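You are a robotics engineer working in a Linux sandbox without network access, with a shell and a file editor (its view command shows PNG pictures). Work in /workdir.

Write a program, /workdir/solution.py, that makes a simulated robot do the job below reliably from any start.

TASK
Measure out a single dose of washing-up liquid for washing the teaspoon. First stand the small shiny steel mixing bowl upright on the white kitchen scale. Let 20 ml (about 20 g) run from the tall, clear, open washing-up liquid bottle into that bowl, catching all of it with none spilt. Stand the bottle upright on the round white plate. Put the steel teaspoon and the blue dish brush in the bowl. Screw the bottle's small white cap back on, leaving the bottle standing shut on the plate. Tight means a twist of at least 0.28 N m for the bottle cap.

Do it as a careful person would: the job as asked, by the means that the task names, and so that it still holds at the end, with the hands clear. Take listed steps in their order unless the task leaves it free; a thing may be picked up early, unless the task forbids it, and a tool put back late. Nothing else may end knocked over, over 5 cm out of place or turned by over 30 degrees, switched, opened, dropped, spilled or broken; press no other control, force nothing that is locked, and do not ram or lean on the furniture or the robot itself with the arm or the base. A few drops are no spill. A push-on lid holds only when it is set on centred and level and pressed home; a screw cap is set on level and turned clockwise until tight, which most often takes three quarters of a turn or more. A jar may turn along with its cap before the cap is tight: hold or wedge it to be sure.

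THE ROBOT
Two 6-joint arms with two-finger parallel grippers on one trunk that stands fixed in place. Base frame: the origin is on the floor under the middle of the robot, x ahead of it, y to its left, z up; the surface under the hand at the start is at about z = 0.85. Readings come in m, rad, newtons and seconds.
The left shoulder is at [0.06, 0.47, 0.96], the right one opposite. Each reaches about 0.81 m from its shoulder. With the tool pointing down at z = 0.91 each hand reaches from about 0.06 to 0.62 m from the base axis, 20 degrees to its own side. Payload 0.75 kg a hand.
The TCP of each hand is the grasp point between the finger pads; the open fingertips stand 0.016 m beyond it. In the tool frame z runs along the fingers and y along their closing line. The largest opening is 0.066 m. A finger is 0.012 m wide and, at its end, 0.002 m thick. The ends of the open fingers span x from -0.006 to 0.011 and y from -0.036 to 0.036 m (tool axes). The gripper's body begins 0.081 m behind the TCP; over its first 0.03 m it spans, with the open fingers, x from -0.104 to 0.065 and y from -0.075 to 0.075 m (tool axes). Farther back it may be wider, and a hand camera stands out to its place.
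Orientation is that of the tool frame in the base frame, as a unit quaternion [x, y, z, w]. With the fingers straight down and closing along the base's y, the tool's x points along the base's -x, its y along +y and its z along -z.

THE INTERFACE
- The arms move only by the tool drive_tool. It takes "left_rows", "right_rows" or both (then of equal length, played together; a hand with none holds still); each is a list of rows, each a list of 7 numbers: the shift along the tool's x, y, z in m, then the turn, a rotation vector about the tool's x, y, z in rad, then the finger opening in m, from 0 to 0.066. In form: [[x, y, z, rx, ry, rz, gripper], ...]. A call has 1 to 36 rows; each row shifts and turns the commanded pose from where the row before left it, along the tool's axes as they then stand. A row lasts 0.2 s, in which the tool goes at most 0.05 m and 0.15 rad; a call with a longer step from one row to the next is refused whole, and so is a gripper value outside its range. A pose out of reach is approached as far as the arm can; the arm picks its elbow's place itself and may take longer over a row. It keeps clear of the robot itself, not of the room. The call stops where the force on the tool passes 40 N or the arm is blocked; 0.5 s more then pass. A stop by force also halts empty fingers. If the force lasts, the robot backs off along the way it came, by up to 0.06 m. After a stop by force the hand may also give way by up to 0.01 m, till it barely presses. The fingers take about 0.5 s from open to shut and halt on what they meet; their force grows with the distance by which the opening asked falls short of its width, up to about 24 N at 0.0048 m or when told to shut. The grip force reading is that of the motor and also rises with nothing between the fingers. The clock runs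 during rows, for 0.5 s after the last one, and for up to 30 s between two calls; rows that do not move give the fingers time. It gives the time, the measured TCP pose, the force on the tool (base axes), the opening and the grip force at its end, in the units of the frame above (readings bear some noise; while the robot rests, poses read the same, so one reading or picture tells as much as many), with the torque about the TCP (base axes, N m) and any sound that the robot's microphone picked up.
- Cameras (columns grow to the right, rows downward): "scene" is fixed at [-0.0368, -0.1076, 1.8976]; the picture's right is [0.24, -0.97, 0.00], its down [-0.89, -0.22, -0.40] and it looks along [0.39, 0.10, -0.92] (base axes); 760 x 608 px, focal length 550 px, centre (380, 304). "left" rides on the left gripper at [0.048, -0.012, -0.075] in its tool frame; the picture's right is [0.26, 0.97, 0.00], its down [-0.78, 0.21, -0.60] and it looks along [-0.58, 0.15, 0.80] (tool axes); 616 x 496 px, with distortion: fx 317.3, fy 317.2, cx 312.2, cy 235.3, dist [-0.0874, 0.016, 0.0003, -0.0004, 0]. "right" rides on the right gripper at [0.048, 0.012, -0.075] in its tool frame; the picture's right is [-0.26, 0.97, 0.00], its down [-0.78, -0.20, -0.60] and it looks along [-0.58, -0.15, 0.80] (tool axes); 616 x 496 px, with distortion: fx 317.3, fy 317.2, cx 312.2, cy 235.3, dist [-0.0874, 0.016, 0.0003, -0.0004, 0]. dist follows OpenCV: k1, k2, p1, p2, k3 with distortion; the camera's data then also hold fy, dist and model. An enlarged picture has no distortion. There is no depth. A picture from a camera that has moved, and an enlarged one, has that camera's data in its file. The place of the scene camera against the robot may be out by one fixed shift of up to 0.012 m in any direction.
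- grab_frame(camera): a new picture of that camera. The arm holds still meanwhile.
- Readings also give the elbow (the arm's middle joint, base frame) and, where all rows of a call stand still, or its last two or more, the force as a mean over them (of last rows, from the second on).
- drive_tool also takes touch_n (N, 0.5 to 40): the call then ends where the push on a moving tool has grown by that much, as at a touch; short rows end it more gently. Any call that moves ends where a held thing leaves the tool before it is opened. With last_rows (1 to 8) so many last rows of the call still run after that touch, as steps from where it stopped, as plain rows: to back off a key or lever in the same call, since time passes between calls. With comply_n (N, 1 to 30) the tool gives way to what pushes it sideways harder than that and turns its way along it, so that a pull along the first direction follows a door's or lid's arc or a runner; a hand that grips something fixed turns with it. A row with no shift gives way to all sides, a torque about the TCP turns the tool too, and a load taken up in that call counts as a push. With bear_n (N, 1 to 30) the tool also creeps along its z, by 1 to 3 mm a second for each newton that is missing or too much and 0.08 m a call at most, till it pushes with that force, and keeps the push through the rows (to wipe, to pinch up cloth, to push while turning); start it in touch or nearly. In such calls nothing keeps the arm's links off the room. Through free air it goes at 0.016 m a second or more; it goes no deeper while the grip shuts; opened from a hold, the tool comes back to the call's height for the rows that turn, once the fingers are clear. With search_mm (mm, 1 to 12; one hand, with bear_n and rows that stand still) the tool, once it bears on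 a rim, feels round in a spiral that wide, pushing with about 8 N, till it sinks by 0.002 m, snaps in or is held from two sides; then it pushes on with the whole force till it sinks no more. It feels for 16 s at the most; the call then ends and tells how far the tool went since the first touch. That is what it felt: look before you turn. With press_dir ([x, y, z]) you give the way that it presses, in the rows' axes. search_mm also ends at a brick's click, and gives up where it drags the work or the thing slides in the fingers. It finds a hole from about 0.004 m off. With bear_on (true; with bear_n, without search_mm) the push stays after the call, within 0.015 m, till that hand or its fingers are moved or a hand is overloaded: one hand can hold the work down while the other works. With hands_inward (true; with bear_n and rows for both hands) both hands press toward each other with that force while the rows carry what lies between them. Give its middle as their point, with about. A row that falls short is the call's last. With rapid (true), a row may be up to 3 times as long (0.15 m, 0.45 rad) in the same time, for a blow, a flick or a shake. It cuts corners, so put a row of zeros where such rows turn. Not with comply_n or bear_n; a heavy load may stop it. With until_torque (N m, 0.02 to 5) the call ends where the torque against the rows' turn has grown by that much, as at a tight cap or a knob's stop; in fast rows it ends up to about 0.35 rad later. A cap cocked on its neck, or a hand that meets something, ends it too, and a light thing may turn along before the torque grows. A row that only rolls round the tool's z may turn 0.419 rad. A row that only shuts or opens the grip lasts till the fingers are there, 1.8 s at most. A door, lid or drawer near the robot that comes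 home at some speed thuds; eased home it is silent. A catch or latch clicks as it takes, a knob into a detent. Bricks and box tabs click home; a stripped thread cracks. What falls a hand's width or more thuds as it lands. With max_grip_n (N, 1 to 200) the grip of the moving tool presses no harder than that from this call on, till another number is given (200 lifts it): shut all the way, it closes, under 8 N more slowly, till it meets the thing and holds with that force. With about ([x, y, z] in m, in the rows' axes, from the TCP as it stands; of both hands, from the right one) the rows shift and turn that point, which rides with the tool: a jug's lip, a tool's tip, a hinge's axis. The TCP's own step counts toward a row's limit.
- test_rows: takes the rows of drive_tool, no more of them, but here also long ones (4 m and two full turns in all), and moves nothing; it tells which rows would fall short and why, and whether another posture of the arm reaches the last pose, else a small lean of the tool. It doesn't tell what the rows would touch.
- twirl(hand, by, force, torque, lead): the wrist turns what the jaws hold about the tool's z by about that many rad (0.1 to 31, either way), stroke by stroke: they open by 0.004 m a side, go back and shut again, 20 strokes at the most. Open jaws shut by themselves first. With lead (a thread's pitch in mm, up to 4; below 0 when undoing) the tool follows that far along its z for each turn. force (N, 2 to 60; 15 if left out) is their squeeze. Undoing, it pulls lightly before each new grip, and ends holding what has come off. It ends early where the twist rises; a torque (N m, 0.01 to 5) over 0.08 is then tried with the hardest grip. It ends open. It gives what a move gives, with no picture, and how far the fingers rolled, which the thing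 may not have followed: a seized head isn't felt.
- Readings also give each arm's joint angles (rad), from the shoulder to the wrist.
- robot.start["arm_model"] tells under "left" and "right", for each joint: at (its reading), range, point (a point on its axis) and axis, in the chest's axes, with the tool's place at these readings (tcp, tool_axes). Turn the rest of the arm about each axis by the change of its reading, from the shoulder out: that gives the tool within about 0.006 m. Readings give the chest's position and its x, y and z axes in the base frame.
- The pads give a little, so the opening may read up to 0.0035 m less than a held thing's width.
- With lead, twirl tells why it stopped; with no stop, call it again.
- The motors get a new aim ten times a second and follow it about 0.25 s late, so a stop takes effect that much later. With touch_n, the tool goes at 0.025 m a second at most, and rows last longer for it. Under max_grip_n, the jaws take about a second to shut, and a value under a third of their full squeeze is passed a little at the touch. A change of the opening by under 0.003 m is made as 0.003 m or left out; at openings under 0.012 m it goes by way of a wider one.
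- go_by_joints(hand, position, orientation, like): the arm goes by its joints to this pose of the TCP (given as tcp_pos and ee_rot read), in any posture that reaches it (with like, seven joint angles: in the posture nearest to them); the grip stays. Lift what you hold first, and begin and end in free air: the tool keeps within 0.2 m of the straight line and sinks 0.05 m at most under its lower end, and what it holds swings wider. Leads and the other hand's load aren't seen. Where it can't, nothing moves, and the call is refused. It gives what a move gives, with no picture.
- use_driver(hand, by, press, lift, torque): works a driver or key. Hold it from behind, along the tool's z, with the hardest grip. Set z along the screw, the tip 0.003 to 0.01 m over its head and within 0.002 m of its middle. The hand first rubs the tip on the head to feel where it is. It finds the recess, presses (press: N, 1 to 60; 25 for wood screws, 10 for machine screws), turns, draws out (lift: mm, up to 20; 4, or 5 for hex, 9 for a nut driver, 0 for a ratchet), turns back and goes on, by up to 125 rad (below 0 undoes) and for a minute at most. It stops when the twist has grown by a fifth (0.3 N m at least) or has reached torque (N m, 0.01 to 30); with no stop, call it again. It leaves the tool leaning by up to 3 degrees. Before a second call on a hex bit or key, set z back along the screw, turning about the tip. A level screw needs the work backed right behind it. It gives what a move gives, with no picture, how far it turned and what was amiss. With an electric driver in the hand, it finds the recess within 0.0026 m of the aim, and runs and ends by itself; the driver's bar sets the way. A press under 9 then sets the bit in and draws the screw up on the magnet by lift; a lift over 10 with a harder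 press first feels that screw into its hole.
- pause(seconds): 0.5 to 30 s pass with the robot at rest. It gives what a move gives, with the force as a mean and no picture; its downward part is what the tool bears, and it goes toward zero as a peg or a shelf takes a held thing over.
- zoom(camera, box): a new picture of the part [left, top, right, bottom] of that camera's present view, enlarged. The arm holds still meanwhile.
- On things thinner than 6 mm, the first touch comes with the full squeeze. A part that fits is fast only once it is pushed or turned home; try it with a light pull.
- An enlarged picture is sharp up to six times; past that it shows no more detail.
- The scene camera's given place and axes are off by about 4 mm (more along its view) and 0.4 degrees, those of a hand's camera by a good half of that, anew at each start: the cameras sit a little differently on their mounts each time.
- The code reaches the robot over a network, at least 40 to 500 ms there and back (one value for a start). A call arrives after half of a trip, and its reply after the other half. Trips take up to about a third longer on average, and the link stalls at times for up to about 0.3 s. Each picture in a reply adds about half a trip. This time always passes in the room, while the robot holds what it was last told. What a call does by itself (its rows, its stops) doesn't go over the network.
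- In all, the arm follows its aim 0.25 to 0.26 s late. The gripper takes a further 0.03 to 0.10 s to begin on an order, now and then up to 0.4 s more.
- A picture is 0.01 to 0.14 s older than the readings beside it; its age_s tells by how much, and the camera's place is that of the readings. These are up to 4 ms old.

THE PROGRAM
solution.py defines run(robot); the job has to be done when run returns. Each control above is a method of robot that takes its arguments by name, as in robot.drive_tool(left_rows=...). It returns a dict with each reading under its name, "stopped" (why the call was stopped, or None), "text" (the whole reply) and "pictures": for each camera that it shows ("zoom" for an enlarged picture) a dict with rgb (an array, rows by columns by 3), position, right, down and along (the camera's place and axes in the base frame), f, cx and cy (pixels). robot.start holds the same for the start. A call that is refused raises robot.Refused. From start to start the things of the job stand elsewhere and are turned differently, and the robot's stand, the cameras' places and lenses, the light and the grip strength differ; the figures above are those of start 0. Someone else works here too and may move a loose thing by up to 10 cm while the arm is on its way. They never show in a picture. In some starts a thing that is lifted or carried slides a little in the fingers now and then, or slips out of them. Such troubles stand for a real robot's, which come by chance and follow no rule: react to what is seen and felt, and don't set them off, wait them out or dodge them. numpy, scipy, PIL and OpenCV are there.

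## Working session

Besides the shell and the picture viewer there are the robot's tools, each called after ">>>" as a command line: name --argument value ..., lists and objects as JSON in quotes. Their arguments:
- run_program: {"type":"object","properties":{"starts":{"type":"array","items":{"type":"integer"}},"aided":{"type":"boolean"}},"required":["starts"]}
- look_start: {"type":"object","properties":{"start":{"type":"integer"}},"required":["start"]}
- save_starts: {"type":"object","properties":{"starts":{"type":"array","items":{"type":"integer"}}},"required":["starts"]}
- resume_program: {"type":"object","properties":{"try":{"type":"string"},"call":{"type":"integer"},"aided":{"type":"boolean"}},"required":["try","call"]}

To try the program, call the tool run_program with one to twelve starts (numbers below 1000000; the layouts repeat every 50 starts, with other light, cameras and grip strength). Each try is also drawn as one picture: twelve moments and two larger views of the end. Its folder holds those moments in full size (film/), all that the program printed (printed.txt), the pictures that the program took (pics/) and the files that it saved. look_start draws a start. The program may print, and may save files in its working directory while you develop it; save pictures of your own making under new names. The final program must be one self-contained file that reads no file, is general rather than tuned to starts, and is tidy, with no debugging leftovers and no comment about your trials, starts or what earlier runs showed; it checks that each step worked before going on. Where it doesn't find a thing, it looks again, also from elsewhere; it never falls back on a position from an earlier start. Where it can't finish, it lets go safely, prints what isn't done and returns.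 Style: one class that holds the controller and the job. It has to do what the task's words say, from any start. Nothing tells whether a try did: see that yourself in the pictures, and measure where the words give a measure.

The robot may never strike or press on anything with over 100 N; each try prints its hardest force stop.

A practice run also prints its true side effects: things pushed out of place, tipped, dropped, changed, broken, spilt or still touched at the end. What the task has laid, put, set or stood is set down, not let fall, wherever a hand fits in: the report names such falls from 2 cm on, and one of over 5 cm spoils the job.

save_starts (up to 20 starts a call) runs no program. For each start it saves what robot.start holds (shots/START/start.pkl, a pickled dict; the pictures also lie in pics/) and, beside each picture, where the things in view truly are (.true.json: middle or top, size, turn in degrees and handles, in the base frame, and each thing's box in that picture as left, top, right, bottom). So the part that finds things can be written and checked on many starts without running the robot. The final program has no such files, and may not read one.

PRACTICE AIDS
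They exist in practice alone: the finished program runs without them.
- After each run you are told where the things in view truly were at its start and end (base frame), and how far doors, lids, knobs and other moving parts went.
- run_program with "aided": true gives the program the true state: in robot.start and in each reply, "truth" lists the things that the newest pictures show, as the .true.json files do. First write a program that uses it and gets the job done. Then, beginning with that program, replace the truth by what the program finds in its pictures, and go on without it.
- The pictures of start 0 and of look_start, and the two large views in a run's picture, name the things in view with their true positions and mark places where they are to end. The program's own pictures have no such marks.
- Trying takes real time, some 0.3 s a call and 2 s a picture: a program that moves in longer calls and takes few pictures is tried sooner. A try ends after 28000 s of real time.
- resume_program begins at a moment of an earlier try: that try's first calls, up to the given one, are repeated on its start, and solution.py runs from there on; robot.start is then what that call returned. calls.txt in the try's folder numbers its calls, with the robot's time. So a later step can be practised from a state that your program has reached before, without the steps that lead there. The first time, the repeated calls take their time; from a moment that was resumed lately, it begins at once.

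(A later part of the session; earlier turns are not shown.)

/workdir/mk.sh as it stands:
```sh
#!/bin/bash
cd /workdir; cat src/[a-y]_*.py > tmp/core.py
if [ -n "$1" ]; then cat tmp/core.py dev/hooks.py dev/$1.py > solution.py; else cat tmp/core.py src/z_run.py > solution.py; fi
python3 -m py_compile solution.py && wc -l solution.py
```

```bash
cd /workdir && sed -n 281,540p src/f_job.py; cat src/z_run.py
```

```text
        """Stand the bottle in the middle of the plate, its length toward the left arm as far as that goes."""
        def settings(plate):
            wanted = self.bearing(plate[:3] - SHOULDER["left"])
            for yaw in np.arange(-180, 180, 5) * DEG:
                point, axes = self.holding_at("right", plate[:3] + PLATE_FLOOR * UP, yaw)
                yield 2 * abs(self.wrap(yaw - wanted, np.pi)), [(point + 0.065 * UP, axes), (point, axes)]

        if "right" not in self.held:
            if self.bottle_on_plate():
                return
            self.take_bottle()
        _, (point, axes) = self.approach("right", "plate", settings)
        self.check_grip("right", "bottle")
        self.lower("right", point, axes, 0.038, 0.016)
        self.let_go("right", OPEN, -0.085 * axes[:, 2], 0.17 * UP)
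        self.park("right")
        if not self.bottle_on_plate():
            raise RuntimeError("the bottle isn't on the plate")

    def layings(self, bowl):
        """Ways to lay what the left hand holds in the bowl; the deeper it lies, the better."""
        _, offset, turn = self.held["left"]
        balls, count = self.gripper("left"), len(self.load["left"])
        draws = np.random.default_rng(0).uniform([-np.pi, -0.3, -1, -0.08, -0.03], [np.pi, 0.8, 1, 0.04, 0.03], (40000, 5))
        axes = Rotation.from_euler("ZYX", draws[:, :3]).as_matrix() @ turn.T
        points = Rotation.from_euler("z", draws[:, :1]).apply(np.c_[draws[:, 3:], 0 * draws[:, 0]]) - axes @ offset
        middles = points[:, None] + balls[:, :3] @ axes.transpose(0, 2, 1)
        across, wall = np.linalg.norm(middles[..., :2], axis=2), np.linspace(0, 0.15, 300)
        needs, gaps = [], np.abs(wall[:, None] - wall)
        for k, radius in enumerate(balls[:, 3] + np.where(np.arange(len(balls)) < count + 2, 0.006, 0.009)):
            rests = (np.interp(wall, *BOWL_INSIDE) + np.sqrt((radius ** 2 - gaps ** 2).clip(0))) * (gaps < radius)
            needs.append(np.interp(across[:, k], wall, rests.max(1)) - middles[:, k, 2])
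        points[:, 2] += np.max(needs, axis=0)
        costs = 60 * (2 * np.max(needs, axis=0) - np.max(needs[:count], axis=0) + middles[:, :count, 2].mean(1))
        points += bowl[:3]
        good = (across[:, count - 1] < 0.09) & ((across[:, :count] < BOWL_RADIUS) | (middles[:, :count, 0] > 0.02)).all(1)
        good &= np.linalg.norm(points + 0.05 * UP - HAND * axes[:, :, 2] - SHOULDER["left"], axis=1) < 0.615
        for k in np.nonzero(good)[0]:
            back = 0.05 * UP - 0.03 * self.heading(self.bearing(bowl[:3] - SHOULDER["left"]))
            yield costs[k], [(points[k] + back + 0.03 * UP, axes[k]), (points[k] + 0.015 * UP, axes[k]), (points[k], axes[k])]

    def bowl_has_gained(self):
        """Whether the scale shows that something has come into the bowl since it was last read."""
        before, self.weight = self.weight, self.weigh(self.watch_scale())
        self.park("left")
        return self.weight > before + 4

    def handle_grips(self, name, place, inward=0.0, steepest=(30, 24)):
        """Grips on a handle, at or inward of its best spot, with the hand leaning along it and canted across it."""
        along, above, slant, opening = HANDLES[name]
        leans, cants = (np.arange(-most, most + 1, step) * DEG for most, step in zip(steepest, (10, 6)))
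        for end, lean, cant in itertools.product((0, np.pi), leans, cants):
            leaning = self.tool(place[3] + end, np.pi / 2 - lean)
            axes = leaning @ self.turn([cant, 0, 0])
            point = self.spot(place, [along + inward, 0, 0]) + leaning @ [-0.002, 0, 0.008] - 0.016 * axes[:, 2]
            point[2] = COUNTER + above + self.tip_depth(axes, opening)
            yield abs(lean * np.cos(end) - slant) + 4 * abs(cant) + 1.5 * (end == 0), [(point + 0.055 * UP, axes), (point, axes)]

    def take_by_handle(self, name, wide=OPEN, **limits):
        """Take the spoon or the brush with the left hand. For the flat spoon, the fingertips feel for the counter."""
        _, above, _, opening = HANDLES[name]
        ready, (point, axes) = self.approach_open("left", name, lambda place: self.handle_grips(name, place, **limits), wide)
        self.grip["left"] = opening
        self.move("left", ready, (point + 0.014 * UP, axes))
        self.lower("left", point, axes, 0.012, 0.001 if above else 0.012)
        self.lift("left", name, 0.055)

    def spoon_in_reach(self, place):
        """Whether the left hand could take the spoon by its handle at a place, with a bent elbow and room to spare."""
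        touch = "spoon", "counter"
        try:
            q, poses = self.choose("left", self.handle_grips("spoon", place), touch)
        except RuntimeError:
            return False
        return q[2] > 0.6 and self.clearance("left", self.trace("left", poses, q, 0.03, 0.2), touch) > 0.005

    def bring_spoon_near(self):
        """Take the spoon by its neck, with the hand slanting far out, and lay it where its handle is in reach."""
        def settings():
            for place in places:
                point, axes = self.holding_at("left", place[:3], place[3])
                cost = 10 * self.apart(place, SHOULDER["left"]) + 0.5 * abs(place[3] - yaw)
                yield cost, [(point + 0.05 * UP, axes), (point, axes)]

        scale, yaw = self.found["scale"], self.found["spoon"][3]
        places = [np.r_[self.spot(scale, [FRONT_EDGE + 0.055, y, 0]), yaw + turn * DEG]
                  for y in np.arange(-0.16, 0.01, 0.02) for turn in (0, -25, 25, -50, 50)]
        places = list(filter(self.spoon_in_reach, places))
        if not places:
            return
        self.take_by_handle("spoon", 0.04, inward=0.045, steepest=(50, 42))
        over, (point, axes) = self.choose("left", settings(), ["counter"], from_here=True)[1]
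        self.move("left", over)
        self.check_grip("left", "spoon")
        self.lower("left", point, axes, 0.014, 0.002)
        self.let_go("left", 0.022, 0.055 * UP)
        self.park("left")
        self.find("spoon")

    def put_in_bowl(self, name):
        """Take the spoon or the brush by its handle and lay it in the bowl."""
        if self.weight is None:
            raise RuntimeError("the dose has to come first")
        if name in self.taken_at:
            self.stand_bowl()
            if self.bowl_has_gained():
                return
        place = self.find(name)
        if name == "spoon" and not self.spoon_in_reach(place):
            self.bring_spoon_near()
        self.take_by_handle(name)
        poses = self.approach_bowl("left", self.layings, ["scale", "spoon"])
        self.check_grip("left", name)
        self.move("left", *poses[:2], step=0.01, within=0.003)
        self.move("left", poses[2], step=0.005, free=False)
        self.check_grip("left", name)
        balls = self.body("left", self.joints("left"))[:len(self.load["left"])]
        self.part_with("left")
        self.obstacles[name] = np.c_[balls[:, :2], balls[:, 3] + 0.03, balls[:, 2] + balls[:, 3] + 0.01]
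        self.fingers("left", self.gap("left") + 0.016)
        self.move("left", *poses[1::-1], free=False)
        if not self.bowl_has_gained():
            raise RuntimeError(f"the {name} isn't in the bowl")

    def put_spoon_in(self):
        self.put_in_bowl("spoon")

    def put_brush_in(self):
        self.put_in_bowl("brush")

    def steady_bottle(self):
        """Hold the standing bottle with the left hand, and bear on it a little, or the arm would creep up with it."""
        def grips(bottle):
            toward = self.bearing(bottle[:3] - SHOULDER["left"])
            askew = self.wrap(bottle[3] - toward, np.pi)
            for share, short in itertools.product((1, 0.75, 0.5, 0.25), (0, 0.005, 0.01, 0.015)):
                axes = self.tool(toward + share * askew, 0)
                point = bottle[:3] + 0.125 * UP - short * axes[:, 2]
                if (1 - share) * abs(askew) < 20 * DEG:
                    yield 3 * (1 - share) * abs(askew) + 30 * short, [(point - 0.085 * axes[:, 2], axes), (point, axes)]

        def firm(q):
            return abs(q[3]) < 1.7

        self.grip["left"] = OPEN
        if not self.can("left", grips(self.find("bottle")), ["bottle"], firm):
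            self.take_bottle()
            self.stand_bottle()
        self.move("left", *self.approach("left", "bottle", grips, suits=firm), step=0.008, within=0.0015)
        self.grasp("left", "bottle")
        point, axes = self.pose("left")
        self.move("left", (point - 0.004 * UP, axes), free=False)

    def top_of_bottle(self):
        """Roughly where the mouth of the held bottle is. The bottle leans as it is shifted, so its top moves most."""
        standing = self.found["bottle"]
        fit, held = self.locate("bottle", self.cameras["scene"], standing)
        return standing[:3] + BOTTLE_HEIGHT * UP + (1.35 * (held - standing)[:3] if fit + EXPECTED > CERTAIN["bottle"] else 0)

    def over_neck(self):
        """The axes of the right tool at the start of a stroke."""
        return self.tool(self.bearing(self.found["bottle"][:3] - SHOULDER["right"]), np.pi / 2, -2.85)

    def set_cap_on(self):
        """Fetch the cap and let it down over the neck."""
        mouth, axes = self.top_of_bottle(), self.over_neck()
        self.move("right", *self.approach_open("right", "cap", self.cap_grips), within=0.001)
        self.lift("right", "cap", 0.05)
        beside = mouth + 0.018 * UP - axes @ (self.held["right"][1] + [0.03, 0, 0])
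        self.travel("right", self.choose("right", [(0, [(beside, axes)])], ["bottle"])[0])
        for _ in range(3):
            self.check_grip("right", "cap")
            self.held["right"] = "cap", self.find_held_cap(), axes.T
            mouth = self.find_mouth(mouth, axes)
            point = self.holding_at("right", mouth, 0)[0]
            self.move("right", (point + 0.014 * UP, axes), step=0.01)
            borne = self.lower("right", point, axes, 0.006, CAP_DEPTH + 0.013, within=0.001)
            if self.pose("right")[0][2] > point[2] - 0.6 * CAP_DEPTH:
                self.roll("right", 0, bear_n=8, search_mm=6)
            if borne and abs(point[2] - CAP_DEPTH - self.pose("right")[0][2]) < 0.4 * CAP_DEPTH:
                return self.part_with("right")
            self.move("right", (point + 0.018 * UP, axes), step=0.006, free=False)
        raise RuntimeError("the cap doesn't go over the neck")

    def regrip_cap(self):
        """Take the cap on the neck in the middle of the fingers, with the wrist rolled back, and bear on it a little."""
        point, axes = self.found["cap"][:3] + 0.019 * UP, self.over_neck()
        if self.grip["right"] == 0:
            self.fall_in_step("right")
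            self.fingers("right", self.gap("right") + 0.016)
            self.follow("right", self.sweep(self.joints("right"), np.r_[self.joints("right")[:5], -2.85], 0.14))
        else:
            self.travel("right", self.choose("right", [(0, [(point + 0.045 * UP, axes), (point, axes)])], ["bottle", "cap"])[0])
        self.move("right", (point, axes), within=0.001)
        self.grasp("right", "cap")
        self.move("right", (point - 0.006 * UP, axes), free=False)

    def tighten_cap(self):
        """Turn the cap clockwise, stroke by stroke, until the twist is well past tight or the fingers slip on it."""
        readings, twists = [], np.zeros(1)
        for _ in range(3):
            self.regrip_cap()
            while self.joints("right")[5] < 2.7:
                self.roll("right", 0.07 if twists[-1] > 0.08 else 0.2)
                self.check_grip("right", "cap")
                readings.append(self.reading["right_ft_torque"][2])
                twists = readings - np.median(readings[:9])
                if twists[-1] > TIGHT + 0.2 or (twists.max() > TIGHT + 0.02 and twists.argmax() < len(twists) - 4):
                    return
        raise RuntimeError("the cap doesn't get tight")

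    def shut_bottle(self):
        """Screw the cap on with the right hand while the left one keeps the bottle from turning."""
        if not (self.cap_tight and self.cap_on()):
            self.stand_bottle()
            self.attempt(self.bring_plate_near)
            if not self.cap_on() and not self.can("right", self.cap_grips(self.known("cap")), ["cap", "counter"]):
                self.lay_cap_ready()
            self.steady_bottle()
            if not self.cap_on() or self.find("cap")[2] == COUNTER:
                self.set_cap_on()
            self.tighten_cap()
            self.cap_tight, sideways = True, 0.05 * self.pose("right")[1][:, 0]
            self.let_go("right", OPEN, 0.045 * UP, 0.02 * UP + sideways, 0.02 * UP - sideways)
            self.park("right")
            self.let_go("left", OPEN, -0.085 * self.pose("left")[1][:, 2])
            self.park("left")
        if not self.bottle_on_plate() or self.find("cap")[2] == COUNTER:
            raise RuntimeError("the bottle doesn't stand shut on the plate")

    # ------------------------------------------------------------------ the whole job

    def attempt(self, step):
        """Try a step up to four times, clearing the hands after each mishap. Gives the last mishap, or None."""
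        for _ in range(4):
            try:
                return step()
            except (RuntimeError, self.robot.Refused) as trouble:
                mishap = str(trouble)
            for hand in 2 * HANDS[::-1]:
                with contextlib.suppress(RuntimeError, self.robot.Refused):
                    self.clear(hand)
        return mishap

    def do(self):
        """Do the steps in their order, and print those that couldn't be done."""
        mishap = self.attempt(self.survey)
        if mishap:
            print(f"Nothing is done: {mishap}.")
            return
        for step, words in ((self.stand_bowl, "stand the bowl on the scale"), (self.prepare, None),
                            (self.dose, "dose the liquid"), (self.stand_bottle, "stand the bottle on the plate"),
                            (self.put_spoon_in, "put the spoon in the bowl"), (self.put_brush_in, "put the brush in the bowl"),
                            (self.shut_bottle, "screw the cap on"), (self.return_plate, "slide the plate back")):
            mishap = self.attempt(step)
            if mishap and words:
                print(f"Not done: {words}, as {mishap}.")


def run(robot):
    Job(robot).do()
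```

```bash
cd /workdir && ./mk.sh x8 && cat tmp/sum.sh && cat dev/x8.py | head -60
```

```text
1800 solution.py
#!/bin/bash
# summary of a batch
for d in runs/$1_start*; do echo -n "${d#runs/}: W "; grep "WEIGH" $d/log.txt | awk '{printf "%s ",$5}' | tail -c 44; echo -n " T "; grep ROLL $d/log.txt | tail -4 | awk '{printf "%s ",$9}'; grep -h "^Not\|^Nothing" $d/printed.txt | tr '\n' ' '; grep -h SOUND $d/log.txt | awk '{printf "%s%s ",$1,$6}'; echo; done
def run(robot):
    Dev(robot).do()
```

>>> run_program --starts '[223,224,225,226,227,229,230,231,232,234,236,239]' --aided true

```text
start 223: the program ran to its end; ended at 611 s after 386 calls; force stops 1, the hardest at 40 N; side effects: none; picture: runs/047_start223/film.png
truly, at the start (base frame, m): steel mixing bowl middle [0.51, 0.38, 0.9], turned -90.0 degrees; kitchen scale pan top [0.568, 0.17, 0.868], turned -90.0 degrees; washing-up liquid bottle middle [0.529, -0.047, 0.997], turned -98.0 degrees; side plate middle [0.395, -0.211, 0.86], turned -92.0 degrees; teaspoon middle [0.341, -0.016, 0.857], turned 2.0 degrees; dish brush middle [0.35, 0.33, 0.87], turned -90.0 degrees; wire brush middle [0.595, 0.519, 0.87], turned -86.0 degrees; faceted glass middle [0.62, -0.51, 0.895], turned -90.0 degrees
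truly, at the end (base frame, m): steel mixing bowl middle [0.572, 0.178, 0.918], turned -86.0 degrees; washing-up liquid bottle middle [0.376, -0.217, 1.003], turned 119.0 degrees; side plate middle [0.375, -0.217, 0.86], turned -87.0 degrees; teaspoon middle [0.56, 0.182, 0.899], turned -8.0 degrees; dish brush middle [0.61, 0.212, 0.953], turned -138.0 degrees; bottle cap middle [0.376, -0.217, 1.152], turned 175.0 degrees
truly, parts that move: kitchen scale tare button slides from 0 (shut) to 2 (open) mm: -0 at the start, -0 to -0 on the way, -0 at the end; left hot plate heat dial turns from 210 (shut) to 0 (open) degrees: 210 at the start, 210 to 210 on the way, 210 at the end; spray bottle trigger turns from 0 (shut) to 20 (open) degrees: -0 at the start, -0 to -0 on the way, -0 at the end; right hot plate heat dial turns from 210 (shut) to 0 (open) degrees: 210 at the start, 210 to 210 on the way, 210 at the end; kettle switch turns from 0 (shut) to 14 (open) degrees: 0 at the start, 0 to 0 on the way, 0 at the end; kettle lid turns from 0 (shut) to 82 (open) degrees: -0 at the start, -0 to -0 on the way, -0 at the end; timer dial turns from 0 (shut) to 355 (open) degrees: 0 at the start, 0 to 0 on the way, 0 at the end
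g 285 173 stop@237

start 224: the program ran to its end; ended at 1540 s after 1465 calls; force stops 0; side effects: none; picture: runs/047_start224/film.png
truly, at the start (base frame, m): steel mixing bowl middle [0.51, 0.28, 0.9], turned -90.0 degrees; kitchen scale pan top [0.568, 0.07, 0.868], turned -90.0 degrees; washing-up liquid bottle middle [0.593, -0.101, 0.997], turned 143.0 degrees; side plate middle [0.394, -0.283, 0.86], turned -18.0 degrees; teaspoon middle [0.341, -0.024, 0.857], turned -154.0 degrees; dish brush middle [0.331, 0.161, 0.87], turned -94.0 degrees; wire brush middle [0.595, 0.419, 0.87], turned -86.0 degrees; faceted glass middle [0.62, -0.61, 0.895], turned -90.0 degrees
truly, at the end (base frame, m): steel mixing bowl middle [0.607, 0.191, 0.909], turned -81.0 degrees; kitchen scale pan top [0.568, 0.07, 0.868], turned -90.0 degrees; washing-up liquid bottle middle [0.399, -0.297, 1.003], turned -61.0 degrees; side plate middle [0.392, -0.28, 0.86], turned -30.0 degrees; teaspoon middle [0.341, -0.024, 0.857], turned -154.0 degrees; dish brush middle [0.331, 0.161, 0.87], turned -94.0 degrees; bottle cap middle [0.399, -0.297, 1.152], turned 173.0 degrees
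truly, parts that move: kitchen scale tare button slides from 0 (shut) to 2 (open) mm: -0 at the start, -0 to -0 on the way, -0 at the end; left hot plate heat dial turns from 210 (shut) to 0 (open) degrees: 210 at the start, 210 to 210 on the way, 210 at the end; right hot plate heat dial turns from 210 (shut) to 0 (open) degrees: 210 at the start, 210 to 210 on the way, 210 at the end; timer dial turns from 0 (shut) to 355 (open) degrees: 0 at the start, 0 to 0 on the way, 0 at the end
Not done: stand the bowl on the scale, as the bowl isn't to be seen.
Not done: dose the liquid, as the bowl isn't to be seen.
Not done: put the spoon in the bowl, as the dose has to come first.
Not done: put the brush in the bowl, as the dose has to come first.
g None None search:bowl/scene search:bowl/scene search:bowl/scene search:bowl/scene search:bowl/scene search:bowl/scene search:bowl/left search:bowl/left search:bowl/left search:bowl/left search:bowl/right search:bowl/left search:bowl/right search:bowl/right search:bowl/right stand_bowl@227:the bowl isn't to be seen search:bowl/scene search:bowl/scene search:bowl/scene search:bowl/scene search:bowl/scene sear

start 225: the program ran to its end; ended at 668 s after 429 calls; force stops 0; side effects: teaspoon was let fall 2 cm into its place; picture: runs/047_start225/film.png
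truly, at the start (base frame, m): steel mixing bowl middle [0.51, 0.23, 0.9], turned -90.0 degrees; kitchen scale pan top [0.568, 0.02, 0.868], turned -90.0 degrees; washing-up liquid bottle middle [0.603, -0.148, 0.997], turned 44.0 degrees; side plate middle [0.433, -0.43, 0.86], turned -99.0 degrees; teaspoon middle [0.347, -0.132, 0.857], turned -35.0 degrees; dish brush middle [0.332, 0.147, 0.87], turned -91.0 degrees; wire brush middle [0.595, 0.369, 0.87], turned -86.0 degrees; bottle cap middle [0.57, -0.28, 0.872], turned -90.0 degrees
truly, at the end (base frame, m): steel mixing bowl middle [0.57, 0.021, 0.918], turned -97.0 degrees; kitchen scale pan top [0.568, 0.02, 0.868], turned -90.0 degrees; washing-up liquid bottle middle [0.43, -0.418, 1.003], turned 107.0 degrees; side plate middle [0.431, -0.429, 0.86], turned -101.0 degrees; teaspoon middle [0.553, 0.011, 0.899], turned 30.0 degrees; dish brush middle [0.62, 0.01, 0.954], turned 156.0 degrees; bottle cap middle [0.43, -0.418, 1.152], turned -180.0 degrees
truly, parts that move: kitchen scale tare button slides from 0 (shut) to 2 (open) mm: -0 at the start, -0 to -0 on the way, -0 at the end; left hot plate heat dial turns from 210 (shut) to 0 (open) degrees: 210 at the start, 210 to 210 on the way, 210 at the end; right hot plate heat dial turns from 210 (shut) to 0 (open) degrees: 210 at the start, 210 to 210 on the way, 210 at the end; timer dial turns from 0 (shut) to 355 (open) degrees: 0 at the start, 0 to 0 on the way, 0 at the end; spray bottle trigger turns from 0 (shut) to 20 (open) degrees: -0 at the start, -0 to -0 on the way, -0 at the end
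g 287 173 dose@135:the bottle has slid in the fingers stop@367 spiral

start 226: the program ran to its end; ended at 660 s after 417 calls; force stops 0; side effects: none; picture: runs/047_start226/film.png
truly, at the start (base frame, m): steel mixing bowl middle [0.56, 0.33, 0.9], turned -90.0 degrees; kitchen scale pan top [0.618, 0.12, 0.868], turned -90.0 degrees; washing-up liquid bottle middle [0.596, -0.08, 0.997], turned 104.0 degrees; side plate middle [0.42, -0.326, 0.86], turned 177.0 degrees; teaspoon middle [0.367, 0.013, 0.857], turned 104.0 degrees; dish brush middle [0.402, 0.31, 0.87], turned -89.0 degrees
truly, at the end (base frame, m): steel mixing bowl middle [0.629, 0.127, 0.918], turned -85.0 degrees; kitchen scale pan top [0.618, 0.12, 0.868], turned -90.0 degrees; washing-up liquid bottle middle [0.431, -0.341, 1.003], turned -59.0 degrees; side plate middle [0.419, -0.322, 0.86], turned 173.0 degrees; teaspoon middle [0.645, 0.112, 0.899], turned 107.0 degrees; dish brush middle [0.681, 0.131, 0.952], turned -179.0 degrees; bottle cap middle [0.431, -0.341, 1.152], turned 154.0 degrees
truly, parts that move: kitchen scale tare button slides from 0 (shut) to 2 (open) mm: -0 at the start, -0 to -0 on the way, -0 at the end; left hot plate heat dial turns from 210 (shut) to 0 (open) degrees: 210 at the start, 210 to 210 on the way, 210 at the end; right hot plate heat dial turns from 210 (shut) to 0 (open) degrees: 210 at the start, 210 to 210 on the way, 210 at the end; kettle switch turns from 0 (shut) to 14 (open) degrees: 0 at the start, 0 to 0 on the way, 0 at the end; kettle lid turns from 0 (shut) to 82 (open) degrees: -0 at the start, -0 to -0 on the way, -0 at the end; timer dial turns from 0 (shut) to 355 (open) degrees: 0 at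 the start, 0 to 0 on the way, 0 at the end
g 287 173

start 227: the program ran to its end; ended at 601 s after 414 calls; force stops 0; side effects: none; picture: runs/047_start227/film.png
truly, at the start (base frame, m): steel mixing bowl middle [0.56, 0.33, 0.9], turned -90.0 degrees; kitchen scale pan top [0.618, 0.12, 0.868], turned -90.0 degrees; washing-up liquid bottle middle [0.603, -0.029, 0.997], turned -178.0 degrees; side plate middle [0.526, -0.325, 0.86], turned -88.0 degrees; teaspoon middle [0.383, -0.075, 0.857], turned -73.0 degrees; dish brush middle [0.368, 0.285, 0.87], turned -90.0 degrees
truly, at the end (base frame, m): steel mixing bowl middle [0.622, 0.125, 0.918], turned -86.0 degrees; washing-up liquid bottle middle [0.528, -0.319, 1.003], turned 124.0 degrees; side plate middle [0.525, -0.323, 0.86], turned -87.0 degrees; teaspoon middle [0.624, 0.141, 0.9], turned -59.0 degrees; dish brush middle [0.671, 0.107, 0.952], turned 164.0 degrees
truly, parts that move: kitchen scale tare button slides from 0 (shut) to 2 (open) mm: -0 at the start, -0 to -0 on the way, -0 at the end; left hot plate heat dial turns from 210 (shut) to 0 (open) degrees: 210 at the start, 210 to 210 on the way, 210 at the end; right hot plate heat dial turns from 210 (shut) to 0 (open) degrees: 210 at the start, 210 to 210 on the way, 210 at the end; timer dial turns from 0 (shut) to 355 (open) degrees: 0 at the start, 0 to 0 on the way, 0 at the end
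g 287 173

start 229: the program ran to its end; ended at 640 s after 387 calls; force stops 0; side effects: none; picture: runs/047_start229/film.png
truly, at the start (base frame, m): steel mixing bowl middle [0.51, 0.28, 0.9], turned -90.0 degrees; kitchen scale pan top [0.568, 0.07, 0.868], turned -90.0 degrees; washing-up liquid bottle middle [0.403, -0.125, 0.997], turned -11.0 degrees; side plate middle [0.386, -0.283, 0.86], turned -173.0 degrees; teaspoon middle [0.356, -0.044, 0.857], turned 177.0 degrees; dish brush middle [0.34, 0.232, 0.87], turned 78.0 degrees; wire brush middle [0.595, 0.419, 0.87], turned -86.0 degrees; faceted glass middle [0.62, -0.61, 0.895], turned -90.0 degrees
truly, at the end (base frame, m): steel mixing bowl middle [0.573, 0.063, 0.918], turned -94.0 degrees; kitchen scale pan top [0.568, 0.07, 0.868], turned -90.0 degrees; washing-up liquid bottle middle [0.378, -0.294, 1.003], turned 102.0 degrees; side plate middle [0.384, -0.285, 0.86], turned 176.0 degrees; teaspoon middle [0.586, 0.046, 0.899], turned 153.0 degrees; dish brush middle [0.6, 0.019, 0.953], turned 116.0 degrees; bottle cap middle [0.378, -0.294, 1.152], turned 156.0 degrees
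truly, parts that move: kitchen scale tare button slides from 0 (shut) to 2 (open) mm: -0 at the start, -0 to -0 on the way, -0 at the end; right hot plate heat dial turns from 210 (shut) to 0 (open) degrees: 210 at the start, 210 to 210 on the way, 210 at the end; kettle switch turns from 0 (shut) to 14 (open) degrees: 0 at the start, 0 to 0 on the way, 0 at the end; left hot plate heat dial turns from 210 (shut) to 0 (open) degrees: 210 at the start, 210 to 210 on the way, 210 at the end; timer dial turns from 0 (shut) to 355 (open) degrees: 0 at the start, 0 to 0 on the way, 0 at the end
g 286 173

start 230: the program ran to its end; ended at 580 s after 389 calls; force stops 0; side effects: none; picture: runs/047_start230/film.png
truly, at the start (base frame, m): steel mixing bowl middle [0.51, 0.38, 0.9], turned -90.0 degrees; kitchen scale pan top [0.568, 0.17, 0.868], turned -90.0 degrees; washing-up liquid bottle middle [0.562, 0.009, 0.997], turned -107.0 degrees; side plate middle [0.392, -0.187, 0.86], turned -175.0 degrees; teaspoon middle [0.425, 0.022, 0.857], turned -158.0 degrees; dish brush middle [0.356, 0.364, 0.87], turned 85.0 degrees; wire brush middle [0.595, 0.519, 0.87], turned -86.0 degrees; faceted glass middle [0.62, -0.51, 0.895], turned -90.0 degrees
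truly, at the end (base frame, m): steel mixing bowl middle [0.571, 0.185, 0.918], turned -83.0 degrees; kitchen scale pan top [0.568, 0.17, 0.868], turned -90.0 degrees; washing-up liquid bottle middle [0.391, -0.194, 1.003], turned -66.0 degrees; side plate middle [0.389, -0.192, 0.86], turned -168.0 degrees; teaspoon middle [0.564, 0.175, 0.901], turned -178.0 degrees; dish brush middle [0.598, 0.14, 0.952], turned 117.0 degrees
truly, parts that move: kitchen scale tare button slides from 0 (shut) to 2 (open) mm: -0 at the start, -0 to -0 on the way, -0 at the end; spray bottle trigger turns from 0 (shut) to 20 (open) degrees: -0 at the start, -0 to -0 on the way, -0 at the end; right hot plate heat dial turns from 210 (shut) to 0 (open) degrees: 210 at the start, 210 to 210 on the way, 210 at the end; left hot plate heat dial turns from 210 (shut) to 0 (open) degrees: 210 at the start, 210 to 210 on the way, 210 at the end; timer dial turns from 0 (shut) to 355 (open) degrees: 0 at the start, 0 to 0 on the way, 0 at the end
g 287 173

start 231: the program ran to its end; ended at 633 s after 412 calls; force stops 0; side effects: none; picture: runs/047_start231/film.png
truly, at the start (base frame, m): steel mixing bowl middle [0.51, 0.33, 0.9], turned -90.0 degrees; kitchen scale pan top [0.568, 0.12, 0.868], turned -90.0 degrees; washing-up liquid bottle middle [0.608, -0.044, 0.997], turned 37.0 degrees; side plate middle [0.399, -0.171, 0.86], turned 16.0 degrees; teaspoon middle [0.345, 0.079, 0.857], turned 153.0 degrees; dish brush middle [0.368, 0.37, 0.87], turned -90.0 degrees; wire brush middle [0.595, 0.469, 0.87], turned -86.0 degrees; faceted glass middle [0.62, -0.56, 0.895], turned -90.0 degrees
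truly, at the end (base frame, m): steel mixing bowl middle [0.572, 0.128, 0.918], turned -86.0 degrees; kitchen scale pan top [0.568, 0.12, 0.868], turned -90.0 degrees; washing-up liquid bottle middle [0.395, -0.178, 1.003], turned 105.0 degrees; side plate middle [0.396, -0.178, 0.86], turned 17.0 degrees; teaspoon middle [0.591, 0.128, 0.899], turned -168.0 degrees; dish brush middle [0.602, 0.087, 0.952], turned 120.0 degrees
truly, parts that move: kitchen scale tare button slides from 0 (shut) to 2 (open) mm: -0 at the start, -0 to -0 on the way, -0 at the end; spray bottle trigger turns from 0 (shut) to 20 (open) degrees: -0 at the start, -0 to -0 on the way, -0 at the end; left hot plate heat dial turns from 210 (shut) to 0 (open) degrees: 210 at the start, 210 to 210 on the way, 210 at the end; right hot plate heat dial turns from 210 (shut) to 0 (open) degrees: 210 at the start, 210 to 210 on the way, 210 at the end; timer dial turns from 0 (shut) to 355 (open) degrees: 0 at the start, 0 to 0 on the way, 0 at the end
g 287 173 search:spoon/scene search:spoon/scene stop@352 spiral

start 232: the program ran to its end; ended at 654 s after 407 calls; force stops 0; side effects: none; picture: runs/047_start232/film.png
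truly, at the start (base frame, m): steel mixing bowl middle [0.46, 0.33, 0.9], turned -90.0 degrees; kitchen scale pan top [0.518, 0.12, 0.868], turned -90.0 degrees; washing-up liquid bottle middle [0.52, -0.063, 0.997], turned -65.0 degrees; side plate middle [0.355, -0.265, 0.86], turned -165.0 degrees; teaspoon middle [0.294, -0.022, 0.857], turned -68.0 degrees; dish brush middle [0.3, 0.28, 0.87], turned -90.0 degrees; wire brush middle [0.545, 0.469, 0.87], turned -86.0 degrees; faceted glass middle [0.57, -0.56, 0.895], turned -90.0 degrees; faceted glass middle [0.58, -0.68, 0.895], turned -90.0 degrees
truly, at the end (base frame, m): steel mixing bowl middle [0.515, 0.116, 0.918], turned -91.0 degrees; washing-up liquid bottle middle [0.357, -0.276, 1.003], turned 120.0 degrees; side plate middle [0.355, -0.265, 0.86], turned -165.0 degrees; teaspoon middle [0.514, 0.131, 0.9], turned -58.0 degrees; dish brush middle [0.553, 0.152, 0.952], turned -140.0 degrees; bottle cap middle [0.357, -0.276, 1.152], turned 168.0 degrees
truly, parts that move: kitchen scale tare button slides from 0 (shut) to 2 (open) mm: -0 at the start, -0 to -0 on the way, -0 at the end; left hot plate heat dial turns from 210 (shut) to 0 (open) degrees: 210 at the start, 210 to 210 on the way, 210 at the end; timer dial turns from 0 (shut) to 355 (open) degrees: 0 at the start, 0 to 0 on the way, 0 at the end; right hot plate heat dial turns from 210 (shut) to 0 (open) degrees: 210 at the start, 210 to 210 on the way, 210 at the end
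g 287 173 dose@111:the bottle has slid in the fingers search:brush/scene search:brush/scene

start 234: the program ran to its end; ended at 625 s after 388 calls; force stops 0; side effects: teaspoon was let fall 3 cm into its place; picture: runs/047_start234/film.png
truly, at the start (base frame, m): steel mixing bowl middle [0.56, 0.28, 0.9], turned -90.0 degrees; kitchen scale pan top [0.618, 0.07, 0.868], turned -90.0 degrees; washing-up liquid bottle middle [0.507, -0.097, 0.997], turned -74.0 degrees; side plate middle [0.457, -0.3, 0.86], turned -84.0 degrees; teaspoon middle [0.403, -0.023, 0.857], turned -77.0 degrees; dish brush middle [0.383, 0.277, 0.87], turned 105.0 degrees
truly, at the end (base frame, m): steel mixing bowl middle [0.622, 0.07, 0.918], turned -106.0 degrees; kitchen scale pan top [0.618, 0.07, 0.868], turned -90.0 degrees; washing-up liquid bottle middle [0.463, -0.301, 1.003], turned 115.0 degrees; side plate middle [0.459, -0.294, 0.86], turned -89.0 degrees; teaspoon middle [0.613, 0.052, 0.899], turned 44.0 degrees; dish brush middle [0.673, 0.084, 0.952], turned -170.0 degrees; bottle cap middle [0.463, -0.301, 1.152], turned -165.0 degrees
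truly, parts that move: kitchen scale tare button slides from 0 (shut) to 2 (open) mm: -0 at the start, -0 to -0 on the way, -0 at the end; left hot plate heat dial turns from 210 (shut) to 0 (open) degrees: 210 at the start, 210 to 210 on the way, 210 at the end; right hot plate heat dial turns from 210 (shut) to 0 (open) degrees: 210 at the start, 210 to 210 on the way, 210 at the end; timer dial turns from 0 (shut) to 355 (open) degrees: 0 at the start, 0 to 0 on the way, 0 at the end; spray bottle trigger turns from 0 (shut) to 20 (open) degrees: -0 at the start, -0 to -0 on the way, -0 at the end
g 287 173

start 236: the program ran to its end; ended at 629 s after 451 calls; force stops 0; side effects: none; picture: runs/047_start236/film.png
truly, at the start (base frame, m): steel mixing bowl middle [0.51, 0.28, 0.9], turned -90.0 degrees; kitchen scale pan top [0.568, 0.07, 0.868], turned -90.0 degrees; washing-up liquid bottle middle [0.515, -0.15, 0.997], turned 175.0 degrees; side plate middle [0.39, -0.322, 0.86], turned -2.0 degrees; teaspoon middle [0.338, -0.074, 0.857], turned 36.0 degrees; dish brush middle [0.35, 0.23, 0.87], turned -90.0 degrees; wire brush middle [0.595, 0.419, 0.87], turned -86.0 degrees; faceted glass middle [0.62, -0.61, 0.895], turned -90.0 degrees
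truly, at the end (base frame, m): steel mixing bowl middle [0.562, 0.064, 0.918], turned -92.0 degrees; kitchen scale pan top [0.568, 0.07, 0.868], turned -90.0 degrees; washing-up liquid bottle middle [0.376, -0.32, 1.003], turned -75.0 degrees; side plate middle [0.387, -0.32, 0.86], turned -5.0 degrees; teaspoon middle [0.578, 0.055, 0.898], turned 148.0 degrees; dish brush middle [0.61, 0.041, 0.953], turned 169.0 degrees; bottle cap middle [0.376, -0.32, 1.152], turned -179.0 degrees
truly, parts that move: kitchen scale tare button slides from 0 (shut) to 2 (open) mm: -0 at the start, -0 to -0 on the way, -0 at the end; left hot plate heat dial turns from 210 (shut) to 0 (open) degrees: 210 at the start, 210 to 210 on the way, 210 at the end; right hot plate heat dial turns from 210 (shut) to 0 (open) degrees: 210 at the start, 210 to 210 on the way, 210 at the end; timer dial turns from 0 (shut) to 355 (open) degrees: 0 at the start, 0 to 0 on the way, 0 at the end
g 286 173

start 239: the program ran to its end; ended at 612 s after 398 calls; force stops 0; side effects: none; picture: runs/047_start239/film.png
truly, at the start (base frame, m): steel mixing bowl middle [0.56, 0.33, 0.9], turned -90.0 degrees; kitchen scale pan top [0.618, 0.12, 0.868], turned -90.0 degrees; washing-up liquid bottle middle [0.448, -0.097, 0.997], turned 114.0 degrees; side plate middle [0.43, -0.295, 0.86], turned -75.0 degrees; teaspoon middle [0.359, 0.014, 0.857], turned 81.0 degrees; dish brush middle [0.4, 0.28, 0.87], turned -90.0 degrees
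truly, at the end (base frame, m): steel mixing bowl middle [0.62, 0.125, 0.918], turned -97.0 degrees; kitchen scale pan top [0.618, 0.12, 0.868], turned -90.0 degrees; washing-up liquid bottle middle [0.432, -0.295, 1.003], turned -61.0 degrees; side plate middle [0.431, -0.294, 0.86], turned -83.0 degrees; teaspoon middle [0.636, 0.11, 0.9], turned 110.0 degrees; dish brush middle [0.672, 0.126, 0.952], turned -179.0 degrees; bottle cap middle [0.432, -0.295, 1.152], turned 178.0 degrees
truly, parts that move: kitchen scale tare button slides from 0 (shut) to 2 (open) mm: -0 at the start, -0 to -0 on the way, -0 at the end; left hot plate heat dial turns from 210 (shut) to 0 (open) degrees: 210 at the start, 210 to 210 on the way, 210 at the end; right hot plate heat dial turns from 210 (shut) to 0 (open) degrees: 210 at the start, 210 to 210 on the way, 210 at the end; kettle switch turns from 0 (shut) to 14 (open) degrees: 0 at the start, 0 to 0 on the way, 0 at the end; kettle lid turns from 0 (shut) to 82 (open) degrees: -0 at the start, -0 to -0 on the way, -0 at the end; timer dial turns from 0 (shut) to 355 (open) degrees: 0 at the start, 0 to 0 on the way, 0 at the end
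g 289 173 search:bowl/scene
```

```bash
cd /workdir && tmp/sum.sh 047 | cut -c1-220; head -c 7000 runs/047_start224/log.txt | cut -c1-220
```

```text
047_start223: W 173 173 179 184 188 190 191 192 192 216 285  T 0.31 0.40 0.52 0.56 
047_start224: W  T 0.40 0.43 0.53 0.56 Not done: stand the bowl on the scale, as the bowl isn't to be seen. Not done: dose the liquid, as the bowl isn't to be seen. Not done: put the spoon in the bowl, as the dose has to
047_start225: W 173 173 174 177 181 184 189 192 192 217 287  T 0.57 0.57 0.55 0.64 
047_start226: W 173 173 177 181 182 186 190 192 193 217 287  T 0.47 0.48 0.51 0.59 
047_start227: W 173 173 176 178 179 184 191 193 193 217 287  T 0.58 0.58 0.58 0.62 
047_start229: W 173 173 175 178 182 187 190 192 192 216 286  T 0.50 0.55 0.56 0.62 
047_start230: W 173 174 177 180 184 188 191 193 193 217 287  T 0.49 0.53 0.55 0.78 
047_start231: W 173 175 177 181 185 189 191 193 193 217 287  T 0.43 0.42 0.55 0.60 
047_start232: W 173 173 175 179 183 187 191 193 193 217 287  T 0.31 0.41 0.48 0.55 
047_start234: W 173 173 175 179 180 186 191 193 193 217 287  T 0.34 0.41 0.49 0.55 
047_start236: W 173 173 175 178 182 186 189 192 192 216 286  T 0.38 0.55 0.50 0.59 
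047_start239: W 177 180 184 190 191 191 191 195 195 219 289  T 0.25 0.38 0.45 0.57 
[0 0.0 r0] ==== STEP survey
[1 3.7 r2]   drive 15 l p [0.1985 0.6283 1.162 ] err [-1.5 -1.7  2. ] [-0.  -0.7 -0.1] q [-0.86 -0.44  1.65  0.01  1.92 -0.01] F [8.2, 7.3, 9.7] T [0.27, -0.32, -0.04] gap 0.0659 0
[2 7.4 r4]   drive 15 r p [ 0.1979 -0.6276  1.1612] err [-2.1  2.4  1.2] [ 0.1 -0.7  0.5] q [-0.86 -0.44  1.66  0.01  1.92 -0.02] F [8.2, -6.7, 9.2] T [-0.18, -0.08, 0.0] gap 0.0659 0
[2 7.4 r4] SEARCH scale scene None
[4 7.4 r8] LOCATE scale scene fit 0.93 OK [0.5828 0.07   0.85   0.    ] moved 0.9 off [14.8  0. ]  v004_scene.pkl 1.4s
[4 7.4 r8] SEARCH bowl scene None
[6 7.4 r9] LOCATE bowl scene fit 0.53 OK [ 0.523   0.2803  0.85   -0.    ] moved 1.7 off [13.   0.3]  v006_scene.pkl 0.8s
[6 7.4 r9] SEARCH plate scene None
[8 7.4 r11] LOCATE plate scene fit 0.83 OK [ 0.4095 -0.2844  0.85   -0.    ] moved 2.9 off [15.5 -1.4]  v008_scene.pkl 0.9s
[8 7.4 r11] SEARCH bottle scene None
[10 7.4 r17] LOCATE bottle scene fit 0.72 OK [ 0.6075 -0.102   0.85   -0.6486] moved 1.7 off [14.5 -1. ] -0.2 v010_scene.pkl 2.1s
[18 21.1 r29]   drive 16 l p [0.3863 0.3804 1.053 ] err [0.3 1.4 2.9] [ 0.1 -0.4  0.1] q [ 0.07 -0.08  1.73  0.35  1.52 -0.34] F [2.4, 0.4, 6.8] T [0.16, 0.39, -0.12] gap 0.0659 0
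[20 22.3 r32] learn left True [(22, 0.15)] scene [-0.17  0.3   0.11] [-6.5  0.1 -1.1] zeros [-0.14 -0.04 -0.16  1.52  0.24  1.31] mount [ 0.04 -0.02 -0.05] [-3.2 -0.9 -1.2] 1.0s
[21 28.2 r35]   drive 20 l p [0.3689 0.1275 1.072 ] err [-0.4 -1.3  2.7] [-0.  -0.8 -0. ] q [ 0.91  0.11  1.45 -0.18  1.24  2.47] F [-7.7, 12.3, -6.4] T [0.26, 0.31, 0.07] gap 0.0659 0
[23 29.4 r39] learn left True [(22, 0.15), (27, 0.12)] scene [-0.15  0.27  0.04] [-8.7  2.5 -5.6] zeros [-0.33 -0.02 -0.07  1.46  0.33  1.05] mount [ 0.03 -0.09 -0.05] [-3.1 -0.9 -1.2] 1.8s
[24 33.2 r42]   drive 9 l p [0.3895 0.3278 1.0803] err [-1.4 -3.   1.5] [-0.2 -0.1 -0.1] q [ 0.68 -0.23  1.87 -0.55  1.22  1.34] F [9.6, -11.2, 6.1] T [0.14, 0.24, 0.25] gap 0.0659 0
[26 34.4 r44] learn left True [(22, 0.15), (27, 0.13), (16, 0.2)] scene [-0.13  0.27  0.03] [-8.9  2.6 -6.7] zeros [-0.37 -0.06 -0.02  1.48  0.32  1.06] mount [-0.   -0.06  0.  ] [-3.3 -0.9 -1.1] 0.8s
[27 41.4 r48]   drive 13 l p [0.4035 0.0924 1.0771] err [ 1.  -1.   1.7] [ 0.1 -0.4  0. ] q [ 1.01  0.23  1.35 -0.52  1.17 -0.34] F [-8.1, 15.8, -8.3] T [-0.09, 0.07, -0.02] gap 0.0659 0
[29 42.6 r54] learn left True [(22, 0.18), (27, 0.13), (16, 0.23), (15, 0.16)] scene [-0.12  0.23  0.04] [-9.8  2.9 -8.9] zeros [-0.39 -0.09  0.07  1.48  0.23  1.04] mount [ 0.01 -0.1   0.  ] [-3.4 -0.9 -0.9] 3.8s
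[30 50.9 r58]   drive 32 l p [0.1995 0.6283 1.1586] err [-0.5 -1.7 -1.4] [-0.5 -0.8 -0.4] q [-0.86 -0.43  1.66  0.02  1.91 -0.01] F [7.7, 7.9, 8.5] T [0.37, -0.19, 0.03] gap 0.0659 0
[33 58.9 r69]   drive 24 r p [ 0.4803 -0.2116  1.0677] err [ 0.4 -0.2  5.4] [-0. -1. -0.] q [ 0.56  0.39  1.02 -0.02  1.59 -0.06] F [-16.7, -10.7, -8.2] T [-0.12, 0.33, 0.02] gap 0.0659 0
[35 60.1 r74] learn right True [(27, 0.13), (16, 0.22), (15, 0.16), (12, 0.19)] scene [-0.13  0.26 -0.28] [-12.5   0.6  -9.4] zeros [-1.79  0.06  0.01  2.89  2.74 -1.62] mount [-0.05  0.02  0.01] [-0.7 -0.3 -0.7] 3.4s
[36 67.0 r78]   drive 12 r p [ 0.4967 -0.1718  1.0636] err [0.4 0.2 1.4] [-0.3  0.  -0.2] q [ 0.64  0.14  1.55 -0.17  0.75 -1.72] F [15.2, 11.6, 4.2] T [-0.17, 0.3, -0.12] gap 0.0659 0
[38 68.2 r86] learn right True [(16, 0.21), (15, 0.15), (12, 0.25), (13, 0.28)] scene [-0.04  0.27 -0.45] [-14.5  -2.4 -11.9] zeros [-1.54 -0.   -0.14  2.84  3.28 -1.19] mount [ 0.25 -0.03  0.05] [-0.7  0.2 -0.4] 3.9s
[39 73.1 r89]   drive 12 r p [ 0.3305 -0.3515  1.072 ] err [-2.   2.5 -0.3] [-0.3  0.2  0.5] q [ 0.07 -0.53  2.18  0.59  1.09 -1.01] F [11.6, 2.3, 5.6] T [-0.19, 0.22, 0.21] gap 0.0659 0
[41 74.2 r93] learn right True [(15, 0.16), (12, 0.25), (13, 0.23), (12, 0.23)] scene [-0.1   0.31 -0.53] [-14.2  -1.7 -10.8] zeros [-1.71 -0.14  0.14  3.1   3.22 -1.37] mount [ 0.4  -0.05  0.12] [-0.7  0.4 -0.2] 2.7s
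[42 78.5 r96]   drive 11 r p [ 0.2845 -0.4216  1.0644] err [-0.6  2.   2. ] [ 0.5 -0.3  0. ] q [-0.07 -0.47  2.04  0.32  1.56  0.39] F [-9.6, 1.6, -8.1] T [0.07, -0.32, -0.06] gap 0.0659 0
[44 79.6 r100] learn right True [(12, 0.41), (13, 0.25), (12, 0.28), (7, 0.44)] scene [-0.14  0.38 -0.48] [-12.3   0.4 -12.2] zeros [-1.57  0.15 -0.13  3.01  3.2  -1.24] mount [ 0.24 -0.09  0.09] [-0.6  0.2 -0.3] 2.0s
[45 84.4 r102]   drive 14 r p [ 0.1993 -0.6289  1.1595] err [-0.7  1.1 -0.5] [ 0.8 -0.4  0.4] q [-0.86 -0.43  1.65  0.01  1.92 -0.01] F [-5.2, 6.7, -11.9] T [-0.18, -0.29, 0.01] gap 0.0659 0
[46 84.4 r104] LOCATE scale scene fit 0.70 OK [ 0.5636  0.0652  0.85   -0.0086] moved 19.8 off [-4.4 -4.8]  v046_scene.pkl 1.2s
[47 84.4 r105] LOCATE bowl scene fit 0.89 OK [ 0.5062  0.2743  0.85   -0.    ] moved 17.8 off [-3.8 -5.7]  v047_scene.pkl 1.3s
[48 84.4 r106] LOCATE plate scene fit 0.43 ok [ 0.3903 -0.2839  0.85   -0.    ] moved 19.2 off [-3.7 -0.9]  v048_scene.pkl 1.3s
[49 84.4 r108] LOCATE bottle scene fit 0.43 ok [ 0.5883 -0.1058  0.85   -0.5486] moved 19.6 off [-4.7 -4.8] 5.6 v049_scene.pkl 1.8s
[49 84.4 r108] SEARCH brush scene None
[51 84.4 r134] LOCATE brush scene fit 0.72 OK [ 0.3267  0.1654  0.85   -1.6552] moved 3.9 off [-4.3  4.4] -0.8 v051_scene.pkl 3.7s
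[51 84.4 r134] SEARCH spoon scene None
[53 84.4 r184] LOCATE spoon scene fit 0.70 OK [ 0.3354 -0.0266  0.85   -2.7008] moved 0.9 off [-5.6 -2.6] -0.7 v053_scene.pkl 5.7s
[53 84.4 r184] SEARCH cap scene None
[55 84.4 r187] LOCATE cap scene fit 0.81 OK [ 0.5625 -0.2326  0.85   -0.    ] moved 0.7  v055_scene.pkl 0.9s
[55 84.4 r187] SAVED survey at call 55
[55 84.4 r187] ==== STEP stand_bowl
[56 84.4 r188] LOCATE bowl scene fit 0.89 OK [ 0.5062  0.2743  0.85   -0.    ] moved 0.0 off [-3.8 -5.7]  v056_scene.pkl 1.0s
[57 84.4 r190] LOCATE scale scene fit 0.77 OK [ 0.5629  0.0657  0.85   -0.0086] moved 0.9 off [-5.1 -4.3]  v057_scene.pkl 2.1s
[57 84.4 r190]   choose cost 0.00 best 0.00 126 q [ 0.41 -0.06  1.86  0.    1.13 -1.57] room 0.019 0.1s
[58 109.3 r193]   drive 22 l p [0.4061 0.32   1.0026] err [2.  0.9 3.9] [-0.3 -0.9  0.3] q [ 0.41 -0.07  1.86 -0.    1.12 -1.57] F [2.0, -0.9, 7.6] T [0.11, 0.35, 0.04] gap 0.0499 0
[60 110.5 r195] LOCATE bowl left fit 0.56 OK [ 0.5062  0.2765  0.85   -0.    ] moved 2.2 off [-3.8 -3.5]  v060_left.pkl 0.3s
[61 112.7 r196]   drive 6 l p [0.4156 0.3152 0.9427] err [ 0.  -1.   2.7] [ 0.2 -0.1 -0.6] q [ 0.41  0.04  1.94 -0.    0.95 -1.58] F [3.1, -1.0, 6.3] T [0.06, 0.37, 0.01] gap 0.0499 0
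[62 113.6 r197]   drive 1 l p [0.4155 0.3157 0.9406] err [-0.8 -0.8  0.8] [ 0.2 -0.1 -0.4] q [ 0.41  0.04  1.95 -0.    0.94 -1.58] F [2.7, -1.9, 6.6] T [0.16, 0.35, -0.01] gap 0.0499 0
[63 114.8 r198]   fingers 0 l p [0.4153 0.3159 0.9388]  q [ 0.41  0.04  1.95 -0.    0.93 -1.57] F [1.7, -1.2, 5.3] T [0.19, 0.47, -0.04] gap 0.0104 30
[64 116.5 r199]   drive 5 l p [0.4138 0.3159 0.9952] err [-1.7  0.2 -0.4] [ 0.2  0.2 -0.1] q [ 0.41 -0.02  1.83 -0.    1.12 -1.58] F [0.3, 0.2, -9.6] T [-0.07, -0.51, 0.03] gap 0.0040 30
[64 116.5 r
```

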